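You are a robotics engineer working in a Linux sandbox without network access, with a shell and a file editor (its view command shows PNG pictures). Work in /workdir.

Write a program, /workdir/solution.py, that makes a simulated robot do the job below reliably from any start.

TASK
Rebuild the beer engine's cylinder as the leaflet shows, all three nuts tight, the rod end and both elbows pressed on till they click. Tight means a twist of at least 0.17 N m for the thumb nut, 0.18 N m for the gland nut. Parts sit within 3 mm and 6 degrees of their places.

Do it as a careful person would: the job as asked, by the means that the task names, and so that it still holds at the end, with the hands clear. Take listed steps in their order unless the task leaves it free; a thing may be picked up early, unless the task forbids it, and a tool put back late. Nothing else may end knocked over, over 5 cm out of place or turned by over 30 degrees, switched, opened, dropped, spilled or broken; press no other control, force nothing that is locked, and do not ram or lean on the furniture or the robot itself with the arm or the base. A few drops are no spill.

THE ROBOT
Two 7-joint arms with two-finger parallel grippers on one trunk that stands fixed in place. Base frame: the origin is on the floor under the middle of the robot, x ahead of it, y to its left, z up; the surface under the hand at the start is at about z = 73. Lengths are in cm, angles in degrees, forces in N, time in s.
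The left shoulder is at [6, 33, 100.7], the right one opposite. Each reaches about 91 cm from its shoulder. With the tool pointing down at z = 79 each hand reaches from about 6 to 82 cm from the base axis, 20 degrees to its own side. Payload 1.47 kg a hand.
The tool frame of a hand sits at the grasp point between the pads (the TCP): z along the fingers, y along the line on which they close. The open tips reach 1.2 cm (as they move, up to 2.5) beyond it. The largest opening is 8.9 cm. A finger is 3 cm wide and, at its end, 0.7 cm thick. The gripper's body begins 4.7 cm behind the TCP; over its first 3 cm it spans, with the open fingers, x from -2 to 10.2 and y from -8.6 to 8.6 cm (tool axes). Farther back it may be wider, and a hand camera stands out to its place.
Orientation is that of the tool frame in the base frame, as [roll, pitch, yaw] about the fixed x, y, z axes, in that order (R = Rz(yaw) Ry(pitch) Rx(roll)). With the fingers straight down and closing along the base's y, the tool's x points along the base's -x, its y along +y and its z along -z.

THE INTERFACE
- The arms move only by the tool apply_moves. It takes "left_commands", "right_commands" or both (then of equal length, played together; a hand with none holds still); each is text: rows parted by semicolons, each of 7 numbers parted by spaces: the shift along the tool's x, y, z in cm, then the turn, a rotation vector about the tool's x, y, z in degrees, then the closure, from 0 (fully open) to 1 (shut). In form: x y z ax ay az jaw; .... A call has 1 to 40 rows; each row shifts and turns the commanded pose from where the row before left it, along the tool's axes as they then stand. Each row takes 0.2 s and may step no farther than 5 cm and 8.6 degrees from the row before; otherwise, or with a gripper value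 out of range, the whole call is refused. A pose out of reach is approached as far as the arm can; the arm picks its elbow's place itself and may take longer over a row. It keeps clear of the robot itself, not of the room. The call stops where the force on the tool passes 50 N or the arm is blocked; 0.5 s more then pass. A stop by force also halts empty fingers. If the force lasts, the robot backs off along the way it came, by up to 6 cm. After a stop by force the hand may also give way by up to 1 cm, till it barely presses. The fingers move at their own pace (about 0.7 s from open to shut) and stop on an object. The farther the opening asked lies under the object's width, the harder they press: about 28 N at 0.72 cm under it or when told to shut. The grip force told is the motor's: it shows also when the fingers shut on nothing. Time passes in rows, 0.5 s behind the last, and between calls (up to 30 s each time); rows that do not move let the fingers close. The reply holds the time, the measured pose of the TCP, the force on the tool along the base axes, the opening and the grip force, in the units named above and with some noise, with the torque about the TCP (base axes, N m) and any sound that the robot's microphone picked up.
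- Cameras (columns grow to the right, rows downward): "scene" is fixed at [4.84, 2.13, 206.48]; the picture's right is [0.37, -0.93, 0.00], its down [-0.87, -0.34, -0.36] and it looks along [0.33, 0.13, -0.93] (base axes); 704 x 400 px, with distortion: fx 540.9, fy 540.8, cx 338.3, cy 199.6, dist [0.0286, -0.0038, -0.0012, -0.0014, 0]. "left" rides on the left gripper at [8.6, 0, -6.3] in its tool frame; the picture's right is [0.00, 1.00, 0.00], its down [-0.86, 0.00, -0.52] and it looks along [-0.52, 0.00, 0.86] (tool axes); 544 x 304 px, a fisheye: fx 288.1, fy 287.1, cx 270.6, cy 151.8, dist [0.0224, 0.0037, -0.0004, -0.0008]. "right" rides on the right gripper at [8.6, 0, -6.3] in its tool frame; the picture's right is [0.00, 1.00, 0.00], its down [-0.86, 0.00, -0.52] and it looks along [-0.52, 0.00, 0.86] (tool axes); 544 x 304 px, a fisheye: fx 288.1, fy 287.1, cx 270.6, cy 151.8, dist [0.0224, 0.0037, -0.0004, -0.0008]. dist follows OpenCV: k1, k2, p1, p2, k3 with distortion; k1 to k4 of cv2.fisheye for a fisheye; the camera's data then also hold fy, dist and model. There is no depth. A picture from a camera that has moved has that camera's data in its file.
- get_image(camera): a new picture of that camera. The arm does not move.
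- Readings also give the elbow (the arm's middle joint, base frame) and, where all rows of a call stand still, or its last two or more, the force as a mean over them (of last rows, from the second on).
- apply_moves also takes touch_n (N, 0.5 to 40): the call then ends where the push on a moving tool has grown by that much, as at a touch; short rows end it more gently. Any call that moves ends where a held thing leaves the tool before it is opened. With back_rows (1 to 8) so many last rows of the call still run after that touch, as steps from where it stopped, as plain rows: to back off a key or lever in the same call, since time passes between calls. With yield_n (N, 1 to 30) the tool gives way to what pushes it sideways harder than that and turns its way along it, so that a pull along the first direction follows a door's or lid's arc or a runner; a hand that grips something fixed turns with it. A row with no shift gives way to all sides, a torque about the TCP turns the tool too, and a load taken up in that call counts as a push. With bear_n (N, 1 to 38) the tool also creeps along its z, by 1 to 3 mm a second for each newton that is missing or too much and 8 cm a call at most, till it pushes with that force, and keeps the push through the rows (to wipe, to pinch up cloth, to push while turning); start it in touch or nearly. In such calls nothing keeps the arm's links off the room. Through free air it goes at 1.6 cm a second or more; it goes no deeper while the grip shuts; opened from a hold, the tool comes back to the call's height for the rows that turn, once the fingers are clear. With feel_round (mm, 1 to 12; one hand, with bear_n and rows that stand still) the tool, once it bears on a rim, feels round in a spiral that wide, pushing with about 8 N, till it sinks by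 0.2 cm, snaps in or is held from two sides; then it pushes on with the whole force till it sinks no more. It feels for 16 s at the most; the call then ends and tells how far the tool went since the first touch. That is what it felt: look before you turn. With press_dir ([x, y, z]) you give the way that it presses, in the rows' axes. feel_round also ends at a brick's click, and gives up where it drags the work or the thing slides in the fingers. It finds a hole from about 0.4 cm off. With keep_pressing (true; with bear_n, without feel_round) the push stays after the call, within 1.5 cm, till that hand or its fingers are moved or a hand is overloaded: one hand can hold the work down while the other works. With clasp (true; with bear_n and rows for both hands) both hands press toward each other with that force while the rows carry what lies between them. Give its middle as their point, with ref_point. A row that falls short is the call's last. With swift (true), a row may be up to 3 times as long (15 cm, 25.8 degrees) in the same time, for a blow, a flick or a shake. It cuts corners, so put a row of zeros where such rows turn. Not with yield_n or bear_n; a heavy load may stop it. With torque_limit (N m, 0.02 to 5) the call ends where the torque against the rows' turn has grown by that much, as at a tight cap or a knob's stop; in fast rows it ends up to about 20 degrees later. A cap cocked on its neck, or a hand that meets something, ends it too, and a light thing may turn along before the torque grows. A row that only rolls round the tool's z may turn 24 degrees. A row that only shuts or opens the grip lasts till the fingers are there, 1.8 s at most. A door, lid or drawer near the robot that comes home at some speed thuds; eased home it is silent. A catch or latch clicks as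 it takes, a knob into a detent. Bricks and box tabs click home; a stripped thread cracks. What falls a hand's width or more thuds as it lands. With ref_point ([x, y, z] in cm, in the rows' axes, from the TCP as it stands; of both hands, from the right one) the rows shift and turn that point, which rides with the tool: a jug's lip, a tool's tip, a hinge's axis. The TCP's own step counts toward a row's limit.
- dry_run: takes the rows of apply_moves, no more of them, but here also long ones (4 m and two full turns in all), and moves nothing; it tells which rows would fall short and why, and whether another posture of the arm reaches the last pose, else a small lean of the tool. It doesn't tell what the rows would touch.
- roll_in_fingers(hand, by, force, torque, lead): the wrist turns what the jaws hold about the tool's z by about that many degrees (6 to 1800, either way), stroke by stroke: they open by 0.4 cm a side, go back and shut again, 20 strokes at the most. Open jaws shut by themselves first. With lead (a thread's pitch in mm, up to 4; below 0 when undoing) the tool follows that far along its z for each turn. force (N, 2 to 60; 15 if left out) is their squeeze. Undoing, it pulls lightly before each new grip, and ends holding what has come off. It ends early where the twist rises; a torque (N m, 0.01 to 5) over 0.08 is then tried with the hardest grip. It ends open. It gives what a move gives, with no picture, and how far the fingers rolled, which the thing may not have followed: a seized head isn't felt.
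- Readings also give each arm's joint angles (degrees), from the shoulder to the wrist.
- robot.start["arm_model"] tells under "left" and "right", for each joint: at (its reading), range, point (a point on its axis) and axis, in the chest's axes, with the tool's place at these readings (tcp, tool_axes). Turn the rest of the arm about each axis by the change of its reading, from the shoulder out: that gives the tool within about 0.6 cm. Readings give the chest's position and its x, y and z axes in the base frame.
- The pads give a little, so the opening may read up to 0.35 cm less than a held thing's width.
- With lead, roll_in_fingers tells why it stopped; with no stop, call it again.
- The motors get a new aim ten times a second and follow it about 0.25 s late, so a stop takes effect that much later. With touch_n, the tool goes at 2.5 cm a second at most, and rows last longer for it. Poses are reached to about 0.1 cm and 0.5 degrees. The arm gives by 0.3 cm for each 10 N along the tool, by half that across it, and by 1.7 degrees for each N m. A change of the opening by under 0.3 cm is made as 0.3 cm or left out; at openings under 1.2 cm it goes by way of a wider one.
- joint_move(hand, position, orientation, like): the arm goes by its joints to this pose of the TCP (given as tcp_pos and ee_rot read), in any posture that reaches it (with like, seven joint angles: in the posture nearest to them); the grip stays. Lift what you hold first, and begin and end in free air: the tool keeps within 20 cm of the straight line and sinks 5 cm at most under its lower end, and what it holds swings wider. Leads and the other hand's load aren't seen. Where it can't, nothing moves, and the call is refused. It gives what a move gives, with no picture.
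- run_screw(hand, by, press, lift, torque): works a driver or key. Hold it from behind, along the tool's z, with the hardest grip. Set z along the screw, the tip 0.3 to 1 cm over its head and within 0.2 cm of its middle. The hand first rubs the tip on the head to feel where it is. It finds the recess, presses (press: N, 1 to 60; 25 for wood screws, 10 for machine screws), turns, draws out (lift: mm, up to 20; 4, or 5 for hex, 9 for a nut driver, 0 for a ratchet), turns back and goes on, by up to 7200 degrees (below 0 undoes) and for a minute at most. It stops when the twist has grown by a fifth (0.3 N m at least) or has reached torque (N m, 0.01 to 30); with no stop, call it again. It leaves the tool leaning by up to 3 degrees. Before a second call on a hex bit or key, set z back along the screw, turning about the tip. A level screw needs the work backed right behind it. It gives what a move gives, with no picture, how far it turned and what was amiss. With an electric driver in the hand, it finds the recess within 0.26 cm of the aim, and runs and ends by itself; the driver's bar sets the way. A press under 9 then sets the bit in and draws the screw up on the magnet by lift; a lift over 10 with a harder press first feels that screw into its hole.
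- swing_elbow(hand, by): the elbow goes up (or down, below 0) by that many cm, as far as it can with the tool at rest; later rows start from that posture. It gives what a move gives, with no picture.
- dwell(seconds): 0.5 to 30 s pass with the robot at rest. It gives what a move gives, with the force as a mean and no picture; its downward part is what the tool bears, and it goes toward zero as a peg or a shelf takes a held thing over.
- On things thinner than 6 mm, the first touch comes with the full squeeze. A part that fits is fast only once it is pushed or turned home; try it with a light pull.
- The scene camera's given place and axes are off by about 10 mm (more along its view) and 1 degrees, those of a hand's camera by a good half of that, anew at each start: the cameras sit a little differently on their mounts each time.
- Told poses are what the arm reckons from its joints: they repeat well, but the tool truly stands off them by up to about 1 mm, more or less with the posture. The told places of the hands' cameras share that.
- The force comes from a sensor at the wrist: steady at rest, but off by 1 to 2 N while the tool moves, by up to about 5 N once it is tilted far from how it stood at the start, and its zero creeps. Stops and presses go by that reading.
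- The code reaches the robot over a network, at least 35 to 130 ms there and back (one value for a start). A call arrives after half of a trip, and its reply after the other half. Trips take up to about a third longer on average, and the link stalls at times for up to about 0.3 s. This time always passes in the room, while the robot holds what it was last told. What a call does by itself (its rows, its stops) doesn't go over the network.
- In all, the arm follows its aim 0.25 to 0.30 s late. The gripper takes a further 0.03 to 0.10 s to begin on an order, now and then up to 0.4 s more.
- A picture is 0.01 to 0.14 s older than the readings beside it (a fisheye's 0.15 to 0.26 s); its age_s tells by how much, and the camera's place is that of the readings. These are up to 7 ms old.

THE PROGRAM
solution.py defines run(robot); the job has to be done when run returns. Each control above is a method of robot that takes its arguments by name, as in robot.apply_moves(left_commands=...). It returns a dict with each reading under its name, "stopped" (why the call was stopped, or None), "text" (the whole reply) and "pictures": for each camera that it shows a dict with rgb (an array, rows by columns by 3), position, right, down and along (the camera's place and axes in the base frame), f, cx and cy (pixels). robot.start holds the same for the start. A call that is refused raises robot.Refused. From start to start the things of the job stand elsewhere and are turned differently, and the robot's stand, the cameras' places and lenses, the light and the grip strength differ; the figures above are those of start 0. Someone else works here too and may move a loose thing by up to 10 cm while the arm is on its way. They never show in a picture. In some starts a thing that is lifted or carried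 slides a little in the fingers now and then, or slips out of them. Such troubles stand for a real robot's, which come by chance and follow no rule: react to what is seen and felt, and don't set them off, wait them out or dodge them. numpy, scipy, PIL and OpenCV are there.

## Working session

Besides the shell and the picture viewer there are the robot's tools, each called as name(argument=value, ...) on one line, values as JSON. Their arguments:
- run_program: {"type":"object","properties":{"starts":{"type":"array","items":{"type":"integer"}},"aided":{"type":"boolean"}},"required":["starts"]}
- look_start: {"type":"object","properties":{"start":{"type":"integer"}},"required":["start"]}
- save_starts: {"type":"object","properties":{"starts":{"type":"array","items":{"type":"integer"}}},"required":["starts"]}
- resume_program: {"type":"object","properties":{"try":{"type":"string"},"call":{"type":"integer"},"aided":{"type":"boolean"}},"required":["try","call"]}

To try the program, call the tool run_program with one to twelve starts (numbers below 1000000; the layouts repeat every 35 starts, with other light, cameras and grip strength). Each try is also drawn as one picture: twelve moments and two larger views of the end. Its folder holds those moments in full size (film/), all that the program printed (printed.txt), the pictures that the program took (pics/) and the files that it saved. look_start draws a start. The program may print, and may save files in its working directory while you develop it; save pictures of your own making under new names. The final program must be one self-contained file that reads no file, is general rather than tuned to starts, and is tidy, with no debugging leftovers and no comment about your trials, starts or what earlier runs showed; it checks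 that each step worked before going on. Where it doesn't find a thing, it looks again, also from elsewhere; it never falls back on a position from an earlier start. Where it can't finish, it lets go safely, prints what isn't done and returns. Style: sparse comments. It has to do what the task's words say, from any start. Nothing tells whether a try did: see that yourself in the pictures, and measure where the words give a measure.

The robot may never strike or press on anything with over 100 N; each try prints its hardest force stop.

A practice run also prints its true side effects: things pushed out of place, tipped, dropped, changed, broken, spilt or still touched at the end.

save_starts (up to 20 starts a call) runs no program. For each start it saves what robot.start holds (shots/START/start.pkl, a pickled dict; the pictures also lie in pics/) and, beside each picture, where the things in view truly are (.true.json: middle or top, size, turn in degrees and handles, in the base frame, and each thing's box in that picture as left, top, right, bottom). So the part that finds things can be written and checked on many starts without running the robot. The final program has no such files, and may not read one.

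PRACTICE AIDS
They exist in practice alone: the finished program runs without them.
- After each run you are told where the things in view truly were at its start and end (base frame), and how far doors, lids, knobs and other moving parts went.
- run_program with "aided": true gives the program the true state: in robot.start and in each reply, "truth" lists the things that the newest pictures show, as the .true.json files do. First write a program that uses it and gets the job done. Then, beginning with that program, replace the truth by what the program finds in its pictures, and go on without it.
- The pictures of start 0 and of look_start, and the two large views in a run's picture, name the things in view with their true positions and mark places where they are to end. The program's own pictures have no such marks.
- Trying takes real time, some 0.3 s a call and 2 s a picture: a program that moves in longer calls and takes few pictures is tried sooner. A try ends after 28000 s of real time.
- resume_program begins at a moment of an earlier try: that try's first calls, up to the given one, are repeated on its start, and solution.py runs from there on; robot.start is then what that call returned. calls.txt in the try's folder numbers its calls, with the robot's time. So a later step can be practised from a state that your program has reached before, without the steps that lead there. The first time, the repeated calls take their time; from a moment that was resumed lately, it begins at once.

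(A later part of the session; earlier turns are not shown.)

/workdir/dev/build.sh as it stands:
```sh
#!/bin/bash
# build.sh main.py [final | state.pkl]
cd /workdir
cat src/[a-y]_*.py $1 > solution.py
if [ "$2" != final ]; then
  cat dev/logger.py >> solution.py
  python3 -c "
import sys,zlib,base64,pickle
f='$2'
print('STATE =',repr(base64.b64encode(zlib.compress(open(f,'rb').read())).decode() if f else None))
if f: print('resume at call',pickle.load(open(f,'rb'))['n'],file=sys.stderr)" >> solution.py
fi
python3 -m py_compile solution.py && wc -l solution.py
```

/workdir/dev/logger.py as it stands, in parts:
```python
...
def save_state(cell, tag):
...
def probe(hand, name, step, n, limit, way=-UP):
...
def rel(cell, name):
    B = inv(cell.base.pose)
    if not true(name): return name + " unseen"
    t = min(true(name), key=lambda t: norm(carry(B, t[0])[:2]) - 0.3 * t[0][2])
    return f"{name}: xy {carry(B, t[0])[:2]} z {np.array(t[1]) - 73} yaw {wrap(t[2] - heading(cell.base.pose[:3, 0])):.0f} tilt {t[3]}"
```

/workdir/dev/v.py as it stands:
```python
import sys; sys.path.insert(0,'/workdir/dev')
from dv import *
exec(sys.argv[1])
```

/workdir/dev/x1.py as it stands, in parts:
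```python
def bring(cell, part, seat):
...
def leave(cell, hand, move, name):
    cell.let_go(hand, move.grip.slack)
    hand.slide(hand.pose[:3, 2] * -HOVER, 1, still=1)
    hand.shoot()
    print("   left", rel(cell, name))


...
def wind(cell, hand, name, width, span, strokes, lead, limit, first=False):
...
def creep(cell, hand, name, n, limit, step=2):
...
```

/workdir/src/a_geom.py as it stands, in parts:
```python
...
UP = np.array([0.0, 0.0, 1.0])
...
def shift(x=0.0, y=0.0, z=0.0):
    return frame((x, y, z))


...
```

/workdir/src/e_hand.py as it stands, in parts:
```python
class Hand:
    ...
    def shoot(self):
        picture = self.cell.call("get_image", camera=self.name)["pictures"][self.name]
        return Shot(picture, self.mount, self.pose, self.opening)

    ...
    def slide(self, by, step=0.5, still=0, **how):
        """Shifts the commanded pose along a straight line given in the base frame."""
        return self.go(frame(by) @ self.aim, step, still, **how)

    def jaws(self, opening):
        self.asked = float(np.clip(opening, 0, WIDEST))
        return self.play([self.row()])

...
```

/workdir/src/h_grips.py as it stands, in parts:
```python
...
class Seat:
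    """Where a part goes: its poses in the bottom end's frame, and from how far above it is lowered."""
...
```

resume_program(try="014_start35", call=239, aided=true)

```text
start 35: the program ran to its end; ended at 760 s after 195 calls; force stops 0; side effects: none; picture: runs/019_start35/film.png
truly, at the start (base frame, cm): inlet valve middle [47.2, 40.0, 74.4], turned -147.0 degrees; barrel seal middle [41.7, 14.6, 73.3], turned 73.0 degrees; barrel seal middle [57.6, 29.5, 73.3], turned -148.0 degrees; cylinder barrel middle [51.0, 47.3, 78.9], turned 37.0 degrees; piston middle [47.4, 28.6, 83.5], turned -165.0 degrees; piston flap middle [65.4, 31.5, 73.4], turned -110.0 degrees; top end middle [64.4, -8.4, 75.2], turned -97.0 degrees; rod seal middle [41.6, 36.3, 73.5], turned -23.0 degrees; thumb nut middle [52.0, -2.4, 73.9], turned -12.0 degrees; thumb nut middle [67.3, 16.7, 73.9], turned -175.0 degrees; gland nut middle [39.5, -9.5, 74.0], turned -113.0 degrees; rod end middle [42.1, 7.8, 73.9], turned 0.0 degrees; inlet elbow middle [40.5, -18.9, 73.7], turned -121.0 degrees; outlet elbow middle [31.7, 30.3, 73.7], turned 5.0 degrees
truly, at the end (base frame, cm): barrel seal middle [55.8, 12.0, 76.6], turned -1.0 degrees; cylinder barrel middle [55.9, 12.0, 82.2], turned -52.0 degrees; piston middle [55.8, 12.0, 86.7], turned 165.0 degrees; top end middle [54.3, 12.0, 90.3], turned -89.0 degrees; rod seal middle [55.8, 12.0, 97.1], turned -71.0 degrees; thumb nut middle [55.8, 7.0, 90.5], turned -124.0 degrees; thumb nut middle [55.8, 17.0, 90.4], turned -129.0 degrees; gland nut middle [39.5, -9.5, 74.0], turned -113.0 degrees; rod end middle [42.1, 7.8, 73.9], turned 0.0 degrees; inlet elbow middle [40.5, -18.9, 73.7], turned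 -121.0 degrees; outlet elbow middle [31.7, 30.3, 73.7], turned 5.0 degrees; cylinder leaflet middle [84.3, 4.7, 86.3], turned -87.0 degrees; blue stopper middle [46.3, -58.5, 76.4], turned 90.0 degrees; red stopper middle [46.3, -64.5, 76.4], turned 90.0 degrees; red decanter middle [55.3, -61.0, 79.7], turned 90.0 degrees
thumb nut ends 0.1 True thumb nut: xy [-0.09  4.98] z [17.1 18.9] yaw -70 tilt 0
thumb nut 22 0.00/17.0 -0.02/17.0 -0.02/17.0 0.00/17.0 0.00/16.9 0.00/16.9 -0.02/16.9 0.00/16.9 0.00/16.8 -0.02/16.8 -0.02/16.8 -0.02/16.8 -0.02/16.8 -0.01/16.7 -0.02/16.7 -0.02/16.7 -0.03/16.7 -0.02/16.6 -0.01/16.6 -0.02/16.6 -0.02/16.6 -0.01/16.5 [-0.5  0.4 -0.3] False top end: xy [-1.48 -0.02] z [15.1 19.5] yaw -90 tilt 0
   left thumb nut: xy [-0.09  4.98] z [16.5 18.3] yaw -164 tilt 0
thumb nut ends 0.69 True thumb nut: xy [-0.06 -4.92] z [17.7 19.5] yaw 62 tilt 0
thumb nut 19 0.01/17.0 -0.03/17.0 0.02/17.0 0.01/17.0 0.01/17.0 0.01/16.9 0.02/16.9 0.02/16.9 0.01/16.9 0.01/16.8 0.01/16.8 0.01/16.8 0.02/16.8 0.02/16.7 -0.03/16.7 0.01/16.7 0.01/16.7 -0.03/16.6 -0.01/16.6 [-0.7  0.3  1.6] True top end: xy [-1.48 -0.02] z [15.1 19.5] yaw -90 tilt 0
creep -92:0.00:-97 -94:-0.01:-97 -96:0.00:-98 -98:0.00:-100 -100:0.00:-101 -102:0.01:-101 -104:-0.02:-101 -106:0.00:-102 -108:0.00:-103 -110:0.00:-105 -112:0.00:-107 -114:0.00:-109 -116:0.01:-110 -118:0.00:-112 -120:-0.01:-114 -122:0.01:-116 -124:-0.01:-118 -126:0.00:-120 -128:-0.01:-122 -130:0.00:-124
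top end: xy [-1.48 -0.02] z [15.1 19.5] yaw -90 tilt 0
   left thumb nut: xy [-0.09  4.98] z [16.5 18.3] yaw -164 tilt 0
thumb nut 4 0.00/16.5 0.02/16.5 0.01/16.5 -0.05/16.5 [-0.1  0.4 -0.5] True top end: xy [-1.48 -0.02] z [15.  19.6] yaw -89 tilt 1
creep -83:0.03:-92 -85:0.06:-93 -87:0.10:-96 -89:0.09:-97 -91:0.09:-100 -93:0.07:-102 -95:0.08:-104 -97:0.08:-105 -99:0.09:-107 -101:0.08:-110 -103:0.09:-112 -105:0.10:-113 -107:0.09:-116 -109:0.11:-118 -111:0.10:-119 -113:0.13:-121 -115:0.14:-123 -117:0.13:-125 -119:0.17:-127 -121:0.17:-129
top end: xy [-1.58 -0.02] z [15.  19.6] yaw -89 tilt 1 [([55.8, 7.0, 90.5], [89.6, 91.4], -124.0, 0, [2.5, 2.5, 1.8]), ([55.8, 17.0, 90.4], [89.5, 91.3], -129.0, 0, [2.5, 2.5, 1.8])]
rod seal ends 5.13 True rod seal: xy [-0.18  0.08] z [24.2 25.2] yaw -69 tilt 0
rod seal z:F:foot 27.03:2:24.2 26.93:2:24.0 26.90:4:24.0 26.89:5:24.0 26.88:6:24.0 26.84:8:23.9 26.82:9:23.9 26.54:6:23.6 [ 0.4 -0.3  6.1]
   left rod seal: xy [-0.08 -0.02] z [23.6 24.7] yaw -71 tilt 1
real 550 cpu 4
```

```bash
cd /workdir && cat dev/x_lib.py > dev/x1.py; cat >> dev/x1.py <<'EOF'
    B = cell.base.pose
    hand = cell.hands[0]
    hand.shoot()
    hand.jaws(1.25)
    hand.slide(-7 * UP, 0.3, touch_n=3)
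    probe(hand, "rod seal", 0.3, 30, 25)
    hand.shoot()
    hand.slide(9 * UP)
    hand.shoot()
    print(rel(cell, "rod seal"))
    P("rod seal").pose = B @ shift(z=18.8)
    save_state(cell, "seal")
    hand, move = bring(cell, P("gland nut"), Seat([shift(z=18.7)], 6.2, rolls=(-80, -40, 0, 40, 80)))
    save_state(cell, "glandon")
    wind(cell, hand, "gland nut", 3.36, 160, 25, 0.15, 0.15, True)
    creep(cell, hand, "gland nut", 20, 0.3, 3)
    leave(cell, hand, move, "gland nut")
    save_state(cell, "gland")
EOF
bash dev/build.sh dev/x1.py runs/019_start35/state_seal.pkl; python3 dev/v.py "show_pics('019')"
```

```text
1798 solution.pyresume at call 434
```

View /tmp/m.png

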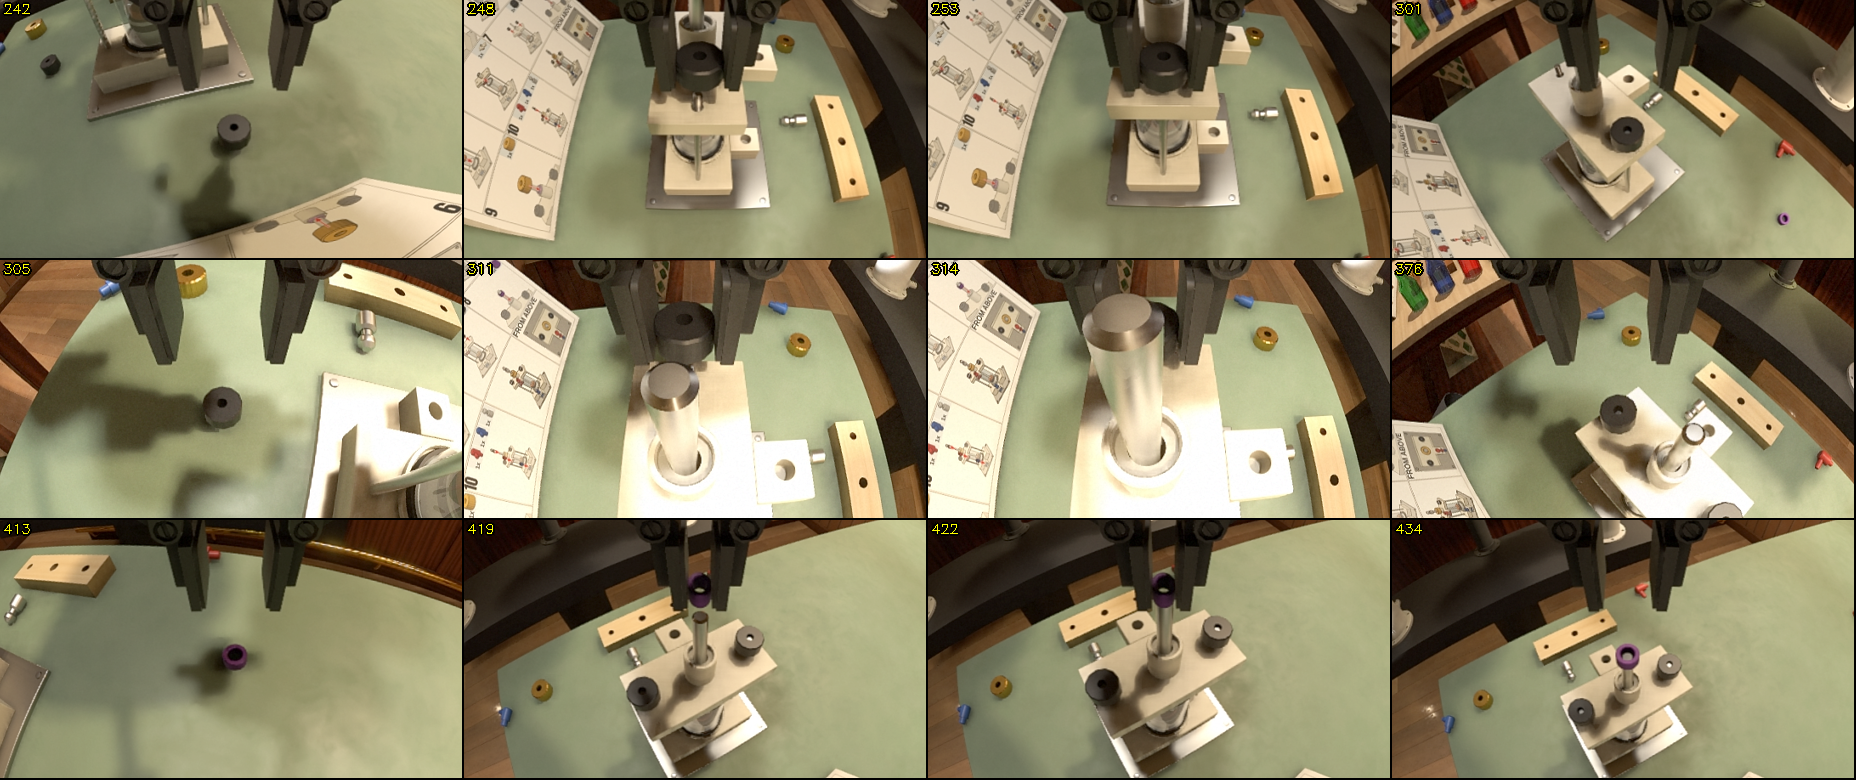

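resume_program(try="019_start35", call=434, aided=true)

```text
start 35: the program ran to its end; ended at 888 s after 68 calls; force stops 0; side effects: none; picture: runs/020_start35/film.png
truly, at the start (base frame, cm): inlet valve middle [47.2, 40.0, 74.4], turned -147.0 degrees; barrel seal middle [41.7, 14.6, 73.3], turned 73.0 degrees; barrel seal middle [57.6, 29.5, 73.3], turned -148.0 degrees; cylinder barrel middle [51.0, 47.3, 78.9], turned 37.0 degrees; piston middle [47.4, 28.6, 83.5], turned -165.0 degrees; piston flap middle [65.4, 31.5, 73.4], turned -110.0 degrees; top end middle [64.4, -8.4, 75.2], turned -97.0 degrees; rod seal middle [41.6, 36.3, 73.5], turned -23.0 degrees; thumb nut middle [52.0, -2.4, 73.9], turned -12.0 degrees; thumb nut middle [67.3, 16.7, 73.9], turned -175.0 degrees; gland nut middle [39.5, -9.5, 74.0], turned -113.0 degrees; rod end middle [42.1, 7.8, 73.9], turned 0.0 degrees; inlet elbow middle [40.5, -18.9, 73.7], turned -121.0 degrees; outlet elbow middle [31.7, 30.3, 73.7], turned 5.0 degrees
truly, at the end (base frame, cm): barrel seal middle [55.9, 12.0, 76.6], turned -1.0 degrees; cylinder barrel middle [55.9, 12.0, 82.2], turned -53.0 degrees; piston middle [55.8, 12.0, 86.7], turned 165.0 degrees; top end middle [54.3, 12.1, 90.3], turned -91.0 degrees; thumb nut middle [55.8, 7.0, 90.5], turned -124.0 degrees; thumb nut middle [55.8, 17.0, 90.4], turned -128.0 degrees; gland nut middle [55.8, 12.1, 92.5], turned -57.0 degrees; rod end middle [42.1, 7.8, 73.9], turned 0.0 degrees; inlet elbow middle [40.5, -18.9, 73.7], turned -121.0 degrees; outlet elbow middle [31.7, 30.3, 73.7], turned 5.0 degrees; cylinder leaflet middle [84.3, 4.7, 86.3], turned -87.0 degrees; blue stopper middle [46.3, -58.5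, 76.4], turned 90.0 degrees; red stopper middle [46.3, -64.5, 76.4], turned 90.0 degrees; red decanter middle [55.3, -61.0, 79.7], turned 90.0 degrees
rod seal z:F:foot 27.09:4:23.6 27.05:8:23.6 26.83:9:23.4 26.66:10:23.2 26.40:11:22.9 26.03:11:22.6 25.80:11:22.3 25.46:11:22.0 25.14:12:21.7 24.89:12:21.4 24.56:11:21.1 24.25:11:20.8 24.03:12:20.6 23.66:11:20.2 23.38:12:19.9 23.07:11:19.6 22.92:14:19.5 22.90:18:19.5 22.87:22:19.4 22.78:27:19.3 [-11.5   4.7  27.3]
rod seal: xy [ 0.02 -0.02] z [19.2 20.5] yaw -71 tilt 6
gland nut ends 0.26 True gland nut: xy [-0.08  0.08] z [18.9 21. ] yaw -38 tilt 1
gland nut 8 0.03/18.8 -0.01/18.7 0.06/18.7 -0.03/18.6 0.04/18.6 0.04/18.5 0.07/18.4 -0.09/18.4 [0.3 1.6 0. ] True top end: xy [-1.58 -0.02] z [15.  19.6] yaw -90 tilt 1
creep -83:0.01:-40 -86:0.11:-42 -89:0.16:-44 -92:0.13:-47 -95:0.17:-50 -98:0.26:-52 -100:0.28:-55 -103:0.37:-57
   left gland nut: xy [-0.08  0.08] z [18.4 20.5] yaw -57 tilt 1
real 371 cpu 1
```

```bash
cd /workdir && python3 dev/v.py "calls('019',414,433);calls('012',150,162)" | cut -c1-170 | grep -v pic | awk '{print}' | head -30
```

```text
414 apply 3  [41.58 36.32 79.32] [-179.9   -0.1   14.9] op 2.89 0.0 F [0.1, 0.2, -0.4] M [-0.01, 0.0, 0.01] 
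415 apply 13 {'touch_n': 4} [41.55 36.31 75.87] [-179.9   -0.1   15. ] op 2.89 0.1 F [0.0, 0.2, -0.2] M [-0.01, -0.01, 0.01] 
416 apply 1  [41.56 36.32 75.91] [-179.9   -0.1   15. ] op 1.18 12.0 F [-1.5, 0.0, 3.8] M [0.01, 0.03, 0.02] 
417 apply 7  [41.58 36.31 78.82] [-179.9   -0.1   15. ] op 1.18 11.9 F [0.1, 0.1, -0.3] M [-0.01, 0.0, 0.0] 
418 apply 16  [ 55.69  12.01 101.64] [-180.     0.1  -29.9] op 1.18 11.1 F [0.2, 0.1, -0.4] M [0.0, 0.01, 0.01] 
420 apply 2  [ 55.56  12.06 100.74] [-180.     0.2  -29.9] op 1.18 12.0 F [-0.1, 0.0, -0.2] M [0.02, -0.03, 0.01] 
421 apply 29 {'touch_n': 3} [ 55.61  12.03 100.06] [-180.     0.   -29.9] op 1.18 11.5 F [0.1, 0.1, -0.1] M [0.0, 0.0, 0.01] STOP
423 apply 2  [ 55.62  12.04 100.03] [180.   -0.1 -29.9] op 1.18 11.5 F [0.3, 0.2, 1.5] M [-0.02, -0.03, 0.01] 
424 apply 2  [55.64 12.03 99.93] [180.   -0.1 -29.9] op 1.63 22.3 F [0.2, 0.2, 2.1] M [-0.01, -0.04, 0.01] 
425 apply 2  [55.66 12.02 99.9 ] [180.   -0.1 -29.9] op 1.78 27.9 F [0.0, 0.3, 3.6] M [-0.01, -0.01, 0.01] 
426 apply 2  [55.68 12.02 99.89] [180.   -0.2 -29.9] op 1.78 27.5 F [-0.7, 0.6, 5.4] M [0.0, -0.02, 0.01] 
427 apply 2  [55.67 12.03 99.88] [180.   -0.4 -29.9] op 1.78 27.9 F [0.5, -0.5, 6.5] M [-0.01, -0.04, 0.01] 
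428 apply 2  [55.67 12.03 99.84] [180.   -0.5 -29.9] op 1.78 28.0 F [0.5, -0.4, 7.9] M [-0.04, -0.05, 0.01] 
429 apply 2  [55.68 12.03 99.82] [180.   -0.5 -29.9] op 1.78 28.2 F [-0.2, -0.3, 9.0] M [-0.01, -0.05, 0.01] 
430 apply 2  [55.68 12.05 99.54] [180.   -0.3 -29.9] op 1.78 28.2 F [0.4, -0.3, 6.1] M [-0.01, -0.04, 0.01] 
431 apply 1  [55.61 12.08 99.52] [180.   -0.1 -29.9] op 1.78 28.1 F [0.2, 0.0, 2.7] M [0.0, -0.07, 0.01] 
432 apply 1  [55.6  12.09 99.41] [180.   -0.1 -29.9] op 2.37 0.0 F [-0.1, 0.0, 0.0] M [0.01, -0.03, 0.01] 
433 apply 8  [ 55.59  12.1  106.4 ] [180.   -0.1 -29.9] op 2.37 0.1 F [0.0, 0.1, -0.1] M [-0.01, -0.02, 0.01] 
150 apply 3  [65.39 31.38 79.05] [179.9   0.2  -0.2] op 4.48 0.0 F [0.1, 0.3, 0.2] M [-0.04, 0.0, -0.01] 
151 apply 14 {'touch_n': 4} [65.44 31.39 75.58] [179.9   0.2  -0.2] op 4.48 0.1 F [0.1, 0.1, -0.1] M [-0.01, 0.01, 0.0] 
152 apply 1  [65.46 31.39 75.62] [179.9   0.2  -0.2] op 3.11 17.3 F [-0.1, 0.3, 0.0] M [-0.03, -0.03, 0.0] 
153 apply 7  [65.44 31.38 78.54] [179.9   0.2  -0.3] op 3.11 17.0 F [0.0, 0.4, -0.2] M [-0.05, 0.0, 0.0] 
154 apply 16  [ 55.64  12.04 101.46] [179.9  -0.1 -15. ] op 3.07 17.3 F [0.0, 0.3, 0.1] M [-0.04, -0.02, -0.01] 
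156 apply 2  [ 55.68  12.04 100.46] [179.9  -0.1 -14.9] op 3.07 17.6 F [0.1, 0.2, -0.2] M [-0.01, 0.0, -0.01] 
157 apply 2  [ 55.67  12.04 100.46] [179.9  -0.1 -14.9] op 3.07 17.1 F [0.0, 0.2, -0.2] M [-0.02, -0.01, -0.01] 
158 apply 2  [ 55.67  12.04 100.46] [179.9  -0.1 -14.9] op 3.07 16.8 F [0.1, 0.3, 0.0] M [-0.02, 0.0, 0.0] 
159 apply 35 {'touch_n': 3} [55.77 11.98 99.62] [179.9   0.  -14.9] op 3.11 16.9 F [0.0, 0.3, 0.3] M [-0.03, -0.03, 0.0] STOP
161 apply 1  [55.77 11.98 99.6 ] [179.9   0.  -14.9] op 4.51 0.1 F [0.1, 0.1, -0.2] M [0.0, 0.0, 0.0] 
162 apply 9  [ 55.75  12.08 106.64] [179.9  -0.1 -14.9] op 4.51 0.0 F [-0.1, 0.0, -0.3] M [0.01, -0.03, -0.01] 
```

```bash
cd /workdir; ls; ls src dev; wc -l src/* dev/*.py; ls -d tries/* 2>/dev/null | tail -30; cat dev/build.sh
```

```text
__pycache__
dev
pics
runs
shots
solution.py
src
start0
dev:
build.sh
col1.py
crop.py
dv.py
lib0.py
logger.py
m1.py
m_survey.py
meas1.py
meas2.py
meas3.py
meas4.py
meas5.py
mont.py
t1.py
t10.py
t11.py
t12.py
t13.py
t2.py
t3.py
t4.py
t5.py
t6.py
t7.py
t8.py
t9.py
v.py
x1.py
x2.py
x_lib.py
xbot.py

src:
a_geom.py
b_shot.py
c_models.py
d_arm.py
e_hand.py
f_find.py
g_cell.py
h_grips.py
i_work.py
   201 src/a_geom.py
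   180 src/b_shot.py
   149 src/c_models.py
    83 src/d_arm.py
   259 src/e_hand.py
   319 src/f_find.py
   146 src/g_cell.py
    60 src/h_grips.py
   155 src/i_work.py
    24 dev/col1.py
    10 dev/crop.py
   135 dev/dv.py
    67 dev/lib0.py
   146 dev/logger.py
    17 dev/m1.py
     9 dev/m_survey.py
    31 dev/meas1.py
    17 dev/meas2.py
    23 dev/meas3.py
    13 dev/meas4.py
    32 dev/meas5.py
    13 dev/mont.py
     8 dev/t1.py
    18 dev/t10.py
    27 dev/t11.py
    13 dev/t12.py
    15 dev/t13.py
     9 dev/t2.py
    19 dev/t3.py
    10 dev/t4.py
     5 dev/t5.py
    16 dev/t6.py
    29 dev/t7.py
    12 dev/t8.py
    29 dev/t9.py
     3 dev/v.py
    99 dev/x1.py
    37 dev/x2.py
    81 dev/x_lib.py
    44 dev/xbot.py
  2563 total
#!/bin/bash
# build.sh main.py [final | state.pkl]
cd /workdir
cat src/[a-y]_*.py $1 > solution.py
if [ "$2" != final ]; then
  cat dev/logger.py >> solution.py
  python3 -c "
import sys,zlib,base64,pickle
f='$2'
print('STATE =',repr(base64.b64encode(zlib.compress(open(f,'rb').read())).decode() if f else None))
if f: print('resume at call',pickle.load(open(f,'rb'))['n'],file=sys.stderr)" >> solution.py
fi
python3 -m py_compile solution.py && wc -l solution.py
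```

```bash
cd /workdir; cat src/a_geom.py src/b_shot.py
```

```text
"""Rebuilds the beer engine's cylinder. Lengths in cm, angles in degrees, base frame."""
import math

import cv2
import numpy as np
from scipy.spatial.distance import cdist
from scipy.spatial.transform import Rotation

HANDS = ("left", "right")
UP = np.array([0.0, 0.0, 1.0])
DOWN = np.diag([-1.0, 1.0, -1.0])
WIDEST = 8.88
CAMERA = np.array([8.6, 0.0, -6.3])


class Trouble(Exception):
    """A step did not work."""


# ---------------------------------------------------------------- frames

def turn(v):
    return cv2.Rodrigues(np.radians(np.asarray(v, float)))[0]


def turn_of(R):
    return Rotation.from_matrix(R).as_rotvec(degrees=True)


def frame(p=(0, 0, 0), R=None):
    T = np.eye(4)
    T[:3, 3] = p
    if R is not None:
        T[:3, :3] = R
    return T


def shift(x=0.0, y=0.0, z=0.0):
    return frame((x, y, z))


def spin(x=0.0, y=0.0, z=0.0):
    return frame(R=turn((x, y, z)))


def inv(T):
    return frame(-T[:3, :3].T @ T[:3, 3], T[:3, :3].T)


def carry(T, P):
    return np.asarray(P, float) @ T[:3, :3].T + T[:3, 3]


def carry_all(poses, p):
    return poses[:, :3, :3] @ np.asarray(p, float) + poses[:, :3, 3]


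def nudged(T, d):
    """T shifted by d[:3] and turned about its own origin by d[3:6], both in the outer axes."""
    return frame(T[:3, 3] + d[:3], turn(d[3:6]) @ T[:3, :3])


def unit(v):
    v = np.asarray(v, float)
    return v / (np.linalg.norm(v, axis=-1, keepdims=True) + 1e-12)


def norm(v):
    return float(np.linalg.norm(v))


def wrap(a):
    return (a + 180.0) % 360.0 - 180.0


def heading(v):
    return math.degrees(math.atan2(v[1], v[0]))


def between(a, b):
    return math.degrees(math.acos(np.clip(unit(a) @ unit(b), -1, 1)))


def swing(a, b):
    """The shortest turn that takes direction a to direction b."""
    axis = np.cross(a, b)
    if norm(axis) < 1e-9:
        axis = np.cross(a, (0.3, 0.5, 0.8))
    return turn(unit(axis) * between(a, b))


def apart(A, B):
    return norm(A[:2, 3] - B[:2, 3])


# ---------------------------------------------------------------- solids

class Lathe:
    """A solid of revolution about its z; outline and bore are lists of (z, radius)."""

    def __init__(self, outline, bore=None, at=None, rims=None):
        self.outline = np.array(outline, float)
        self.bore = None if bore is None else np.array(bore, float)
        self.at = np.eye(4) if at is None else at
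        self.back = inv(self.at)
        mouths = [] if bore is None else [bore[0], bore[-1]]
        self.rims = list(outline) + mouths if rims is None else rims

    def depth(self, P):
        """Roughly the distance of the points from the solid; below zero inside it."""
        x, y, z = np.moveaxis(carry(self.back, P), -1, 0)
        r = np.hypot(x, y)
        side = r - np.interp(z, *self.outline.T)
        if self.bore is not None:
            side = np.maximum(side, np.interp(z, *self.bore.T) - r)
        ends = np.maximum(self.outline[0, 0] - z, z - self.outline[-1, 0])
        return np.where((side > 0) & (ends > 0), np.hypot(side, ends), np.maximum(side, ends))

    def edges(self, eye, step):
        ex, ey, ez = carry(self.back, eye)
        P, T = [], []
        for z, r in self.rims:
            a = np.linspace(0, 2 * np.pi, max(16, int(6.3 * r / step)), endpoint=False)
            c, s = np.cos(a), np.sin(a)
            P.append(np.stack([r * c, r * s, z + 0 * a], 1))
            T.append(np.stack([-s, c, 0 * a], 1))
        for (z0, r0), (z1, r1) in zip(self.outline, self.outline[1:]):
            if z1 - z0 < 0.05:
                continue
            k = (r0 + (r1 - r0) / (z1 - z0) * (ez - z0)) / (math.hypot(ex, ey) + 1e-9)
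            if abs(k) >= 1:
                continue
            n = max(1, int((z1 - z0) / step))
            t = (np.arange(n)[:, None] + 0.5) / n
            for a in math.atan2(ey, ex) + math.acos(k) * np.array([1, -1]):
                p0 = np.array([r0 * math.cos(a), r0 * math.sin(a), z0])
                p1 = np.array([r1 * math.cos(a), r1 * math.sin(a), z1])
                P.append(p0 + t * (p1 - p0))
                T.append(np.tile(unit(p1 - p0), (n, 1)))
        if not P:
            return np.zeros((0, 3)), np.zeros((0, 3))
        return carry(self.at, np.vstack(P)), np.vstack(T) @ self.at[:3, :3].T


class Box:
    def __init__(self, low, high):
        self.low, self.high = np.array(low, float), np.array(high, float)

    def depth(self, P):
        d = np.maximum(self.low - P, P - self.high)
        return np.linalg.norm(np.maximum(d, 0), axis=-1) + np.minimum(d.max(-1), 0)

    def edges(self, eye, step):
        P, T = [], []
        for i in range(3):
            j, k = (i + 1) % 3, (i + 2) % 3
            n = max(1, int((self.high[i] - self.low[i]) / step))
            for a in (self.low[j], self.high[j]):
                for b in (self.low[k], self.high[k]):
                    p = np.empty((n, 3))
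                    p[:, i] = self.low[i] + (np.arange(n) + 0.5) / n * (self.high[i] - self.low[i])
                    p[:, j], p[:, k] = a, b
                    P.append(p)
                    T.append(np.tile(np.eye(3)[i], (n, 1)))
        return np.vstack(P), np.vstack(T)


class Mouth:
    """The round edge of a hole in a face whose normal is z."""

    def __init__(self, x, y, z, r):
        self.ring = Lathe([(z, r), (z, r)], at=shift(x, y), rims=[(z, r)])

    def depth(self, P):
        return np.full(P.shape[:-1], 1e3)

    def edges(self, eye, step):
        return self.ring.edges(eye, step / 2)


class Wire:
    """A straight edge by itself."""

    def __init__(self, a, b):
        self.a, self.b = np.array(a, float), np.array(b, float)

    def edges(self, eye, step):
        n = max(1, int(norm(self.b - self.a) / step))
        return self.a + (np.arange(n)[:, None] + 0.5) / n * (self.b - self.a), np.tile(unit(self.b - self.a), (n, 1))


def depth_in(solids, P):
    return np.min([s.depth(P) for s in solids], axis=0)


RAY_STEPS = np.cumsum(np.linspace(0.06, 0.6, 26))


def hidden(solids, P, eye):
    along = unit(eye - P)[:, None] * RAY_STEPS[:, None]
    return depth_in(solids, P[:, None] + along).min(1) < -0.015


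# ---------------------------------------------------------------- pictures

class Shot:
    """A picture, with the told place of its camera and of the tool that carries it."""

    def __init__(self, picture, mount, tool=None, opening=WIDEST):
        self.rgb = np.ascontiguousarray(picture["rgb"])
        self.smooth = cv2.GaussianBlur(self.rgb.astype(np.float32), (0, 0), 0.6)
        axes = np.stack([picture[k] for k in ("right", "down", "along")], 1)
        u, _, v = np.linalg.svd(axes)
        self.told = frame(picture["position"], u @ v)
        self.mount, self.tool, self.opening = mount, tool, opening
        self.focal = np.array([picture["f"], picture.get("fy", picture["f"])])
        self.centre = np.array([picture["cx"], picture["cy"]])
        self.dist = np.array(picture.get("dist", [0] * 5), float)
        self.fisheye = picture.get("model") == "fisheye"
        self.size = np.array(self.rgb.shape[1::-1])
        self.blind = np.zeros(self.rgb.shape[:2], np.uint8)
        if tool is not None:
            self.mask_fingers()

    def place(self, mount=None):
        m = self.mount if mount is None else mount
        return self.told @ frame(m[:3], turn(m[3:]))

    def lens(self, Q):
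        x, y, z = np.moveaxis(Q, -1, 0)
        k = self.dist
        if self.fisheye:
            r = np.hypot(x, y) + 1e-12
            t = np.arctan2(r, z)
            s = t * (1 + t * t * (k[0] + t * t * (k[1] + t * t * (k[2] + t * t * k[3])))) / r
            s = np.where(t < 1.45, s, 9 / r)
            return self.centre + self.focal * np.stack([x * s, y * s], -1)
        z = np.maximum(z, 0.8 * np.hypot(x, y) + 1e-9)
        x, y = x / z, y / z
        q = x * x + y * y
        s = 1 + q * (k[0] + q * (k[1] + q * k[4]))
        return self.centre + self.focal * np.stack([x * s + 2 * k[2] * x * y + k[3] * (q + 2 * x * x),
                                                    y * s + k[2] * (q + 2 * y * y) + 2 * k[3] * x * y], -1)

    def pixel(self, P):
        return self.lens(carry(inv(self.place()), P))

    def ray(self, uv):
        uv = np.asarray(uv, float)
        K = np.array([[self.focal[0], 0, self.centre[0]], [0, self.focal[1], self.centre[1]], [0, 0, 1]])
        undo = cv2.fisheye.undistortPoints if self.fisheye else cv2.undistortPoints
        n = undo(uv.reshape(-1, 1, 2), K, self.dist).reshape(-1, 2)
        return unit(np.c_[n, np.ones(len(n))] @ self.place()[:3, :3].T).reshape(uv.shape[:-1] + (3,))

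    def at_height(self, uv, z):
        eye, d = self.place()[:3, 3], self.ray(uv)
        return eye + d * (z - eye[2]) / np.minimum(d[..., 2:], -1e-3)

    def mask_fingers(self):
        self.blind[:] = 0
        for corners in finger_hulls(self.opening):
            t = np.linspace(0, 1, 5)[:, None, None, None]
            dense = (corners[:, None] * t + corners[None] * (1 - t)).reshape(-1, 3)
            uv = self.pixel(carry(self.tool, dense))
            cv2.fillConvexPoly(self.blind, cv2.convexHull(np.round(uv).astype(np.int32)), 1)
        grow = 5 if self.mount.any() else 45
        self.blind = cv2.dilate(self.blind, np.ones((grow, grow), np.uint8))

    def mask_sheet(self, pose, low, high):
        """Leaves out what an upright rectangle (in the yz plane of pose) covers."""
        Y, Z = np.meshgrid(np.linspace(low[0], high[0], 16), np.linspace(low[1], high[1], 12))
        uv = self.pixel(carry(pose, np.stack([0 * Y, Y, Z], -1)))
        for quad in np.stack([uv[:-1, :-1], uv[1:, :-1], uv[1:, 1:], uv[:-1, 1:]], 2).reshape(-1, 4, 2):
            if np.ptp(quad, axis=0).max() < 200:
                cv2.fillConvexPoly(self.blind, np.round(quad).astype(np.int32), 1)

    def sees(self, uv, border=2):
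        inside = ((uv >= border) & (uv <= self.size - 1 - border)).all(-1)
        u, v = np.moveaxis(np.clip(np.round(uv), 0, self.size - 1).astype(int), -1, 0)
        return inside & (self.blind[v, u] == 0)


def sample(image, uv):
    flat = uv.reshape(len(uv), -1, 2).astype(np.float32)
    out = cv2.remap(image, flat[..., 0], flat[..., 1], cv2.INTER_LINEAR, borderMode=cv2.BORDER_REPLICATE)
    return out.reshape(uv.shape[:-1] + image.shape[2:])


def tip_reach(opening):
    """How far the finger tips stand beyond the TCP."""
    return math.sqrt(5.5 ** 2 - (opening / 2 - 0.9) ** 2) - 2.99


def finger_hulls(opening):
    tip, half = tip_reach(opening), opening / 2
    pad = [(x, half + y, tip - z) for x in (-1.6, 1.6) for y, z in ((0, 0), (0.75, 0), (0, 4.0), (1.35, 4.0))]
    link = [(x, half + y, tip - z) for x in (-1.6, 1.6) for y, z in ((0.2, 3.6), (1.8, 3.6), (-1, 7), (3.6, 6.5))]
    return [np.array(h) * (1, side, 1) for h in (pad, link) for side in (-1, 1)]


# ---------------------------------------------------------------- fitting models to edges

class Sight:
    """A body in a shot. relative(x) gives the body's pose in the camera's axes for parameters x."""

    def __init__(self, shot, solids, relative, screens=(), clear=False, masked=True):
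        self.shot, self.image, self.solids, self.relative = shot, shot.smooth, solids, relative
        self.screens, self.clear, self.masked = screens, clear, masked

    def outline(self, x):
        shot, T = self.shot, self.relative(x)
        eye = inv(T)[:3, 3]
        step = max(0.08, 3.0 * norm(eye) / shot.focal[0])
        parts = [s.edges(eye, step) for s in self.solids]
        P, tangent = np.vstack([p for p, _ in parts]), np.vstack([t for _, t in parts])
        uv = shot.lens(carry(T, P))
        keep = shot.sees(uv, 3) if self.masked else ((uv > 3) & (uv < shot.size - 4)).all(1)
        P, tangent, uv = P[keep], tangent[keep], uv[keep]
        keep = np.ones(len(P), bool)
        if len(P) and not self.clear:
            keep &= ~hidden(self.solids, P, eye)
        for solids, pose in self.screens if len(P) else ():
            to_screen = inv(pose) @ shot.place()
            keep &= ~hidden(solids, carry(to_screen @ T, P), to_screen[:3, 3])
        self.P, tangent, self.uv = P[keep], tangent[keep], uv[keep]
        self.along = unit(shot.lens(carry(T, self.P + 0.01 * tangent)) - self.uv)
        self.normal = self.along[:, ::-1] * (1, -1)

    def profiles(self, reach):
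        """The strength of the colour step at half-pixel offsets across each outline point."""
        offsets = np.arange(-reach - 1, reach + 1.01, 0.5)
        line = self.uv[:, None] + offsets[:, None] * self.normal[:, None]
        colour = sum(sample(self.image, line + k * self.along[:, None]) for k in (-1, 0, 1)) / 3
        step = np.linalg.norm(colour[:, 2:] - colour[:, :-2], axis=2)
        return offsets[1:-1], step, step / (colour[:, 1:-1].mean(2) + 40)

    def match(self, x, reach):
        self.outline(x)
        if not len(self.P):
            self.target, self.weight = self.uv, np.zeros(0)
            return
        offsets, step, contrast = self.profiles(reach)
        a, b, c = step[:, :-2], step[:, 1:-1], step[:, 2:]
        offsets, contrast = offsets[1:-1], contrast[:, 1:-1]
        merit = ((b >= a) & (b > c)) * np.sqrt(contrast) * np.exp(-0.6 * (offsets / reach) ** 2)
        i, j = np.arange(len(b)), merit.argmax(1)
        a, b, c = a[i, j], b[i, j], c[i, j]
        offset = offsets[j] + 0.25 * np.clip((c - a) / (2 * b - a - c + 1e-6), -1, 1)
        self.target = self.uv + offset[:, None] * self.normal
        self.weight = (merit[i, j] > 0) * np.clip((contrast[i, j] - 0.025) / 0.08, 0, 1)

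    def misses(self, x):
        return ((self.shot.lens(carry(self.relative(x), self.P)) - self.target) * self.normal).sum(1)


class Fit:
    """Gauss-Newton on the edges of several sights, with a Gaussian prior of the given spread."""

    def __init__(self, sights, start, spread, reaches=(5, 4, 3, 2, 2, 1.5), centre=None, matched=False):
        x, spread = np.array(start, float), np.array(spread, float)
        centre = x.copy() if centre is None else np.array(centre, float)
        free = np.flatnonzero(spread > 0)
        stiff = 1 / spread[free] ** 2
        for reach in reaches:
            for s in () if matched else sights:
                s.match(x, reach)
            weight = np.concatenate([s.weight for s in sights])
            miss = np.concatenate([s.misses(x) for s in sights])
            J = np.stack([np.concatenate([s.misses(x + 1e-3 * np.eye(len(x))[k]) for s in sights]) - miss
                          for k in free], 1) * 1e3
            d = np.zeros(len(free))
            for scale in (0.6, 0.4, 0.3, 0.3):
                w = 0.5 * weight / (1 + ((miss + J @ d) / (scale * reach)) ** 2) ** 2
                H = (J.T * w) @ J + np.diag(stiff)
                d = -np.linalg.solve(H, (J.T * w) @ miss + stiff * (x - centre)[free])
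            x[free] += d
        self.x, self.count = x, len(miss)
        self.error = np.zeros(len(x))
        self.error[free] = np.sqrt(np.diag(np.linalg.inv(H)))
        self.shares = [float(np.mean(s.weight * (abs(s.misses(x)) < 0.9))) if len(s.weight) else 0.0 for s in sights]
        self.share = float(np.mean(weight * (abs(miss + J @ d) < 0.9))) if len(miss) else 0.0
```

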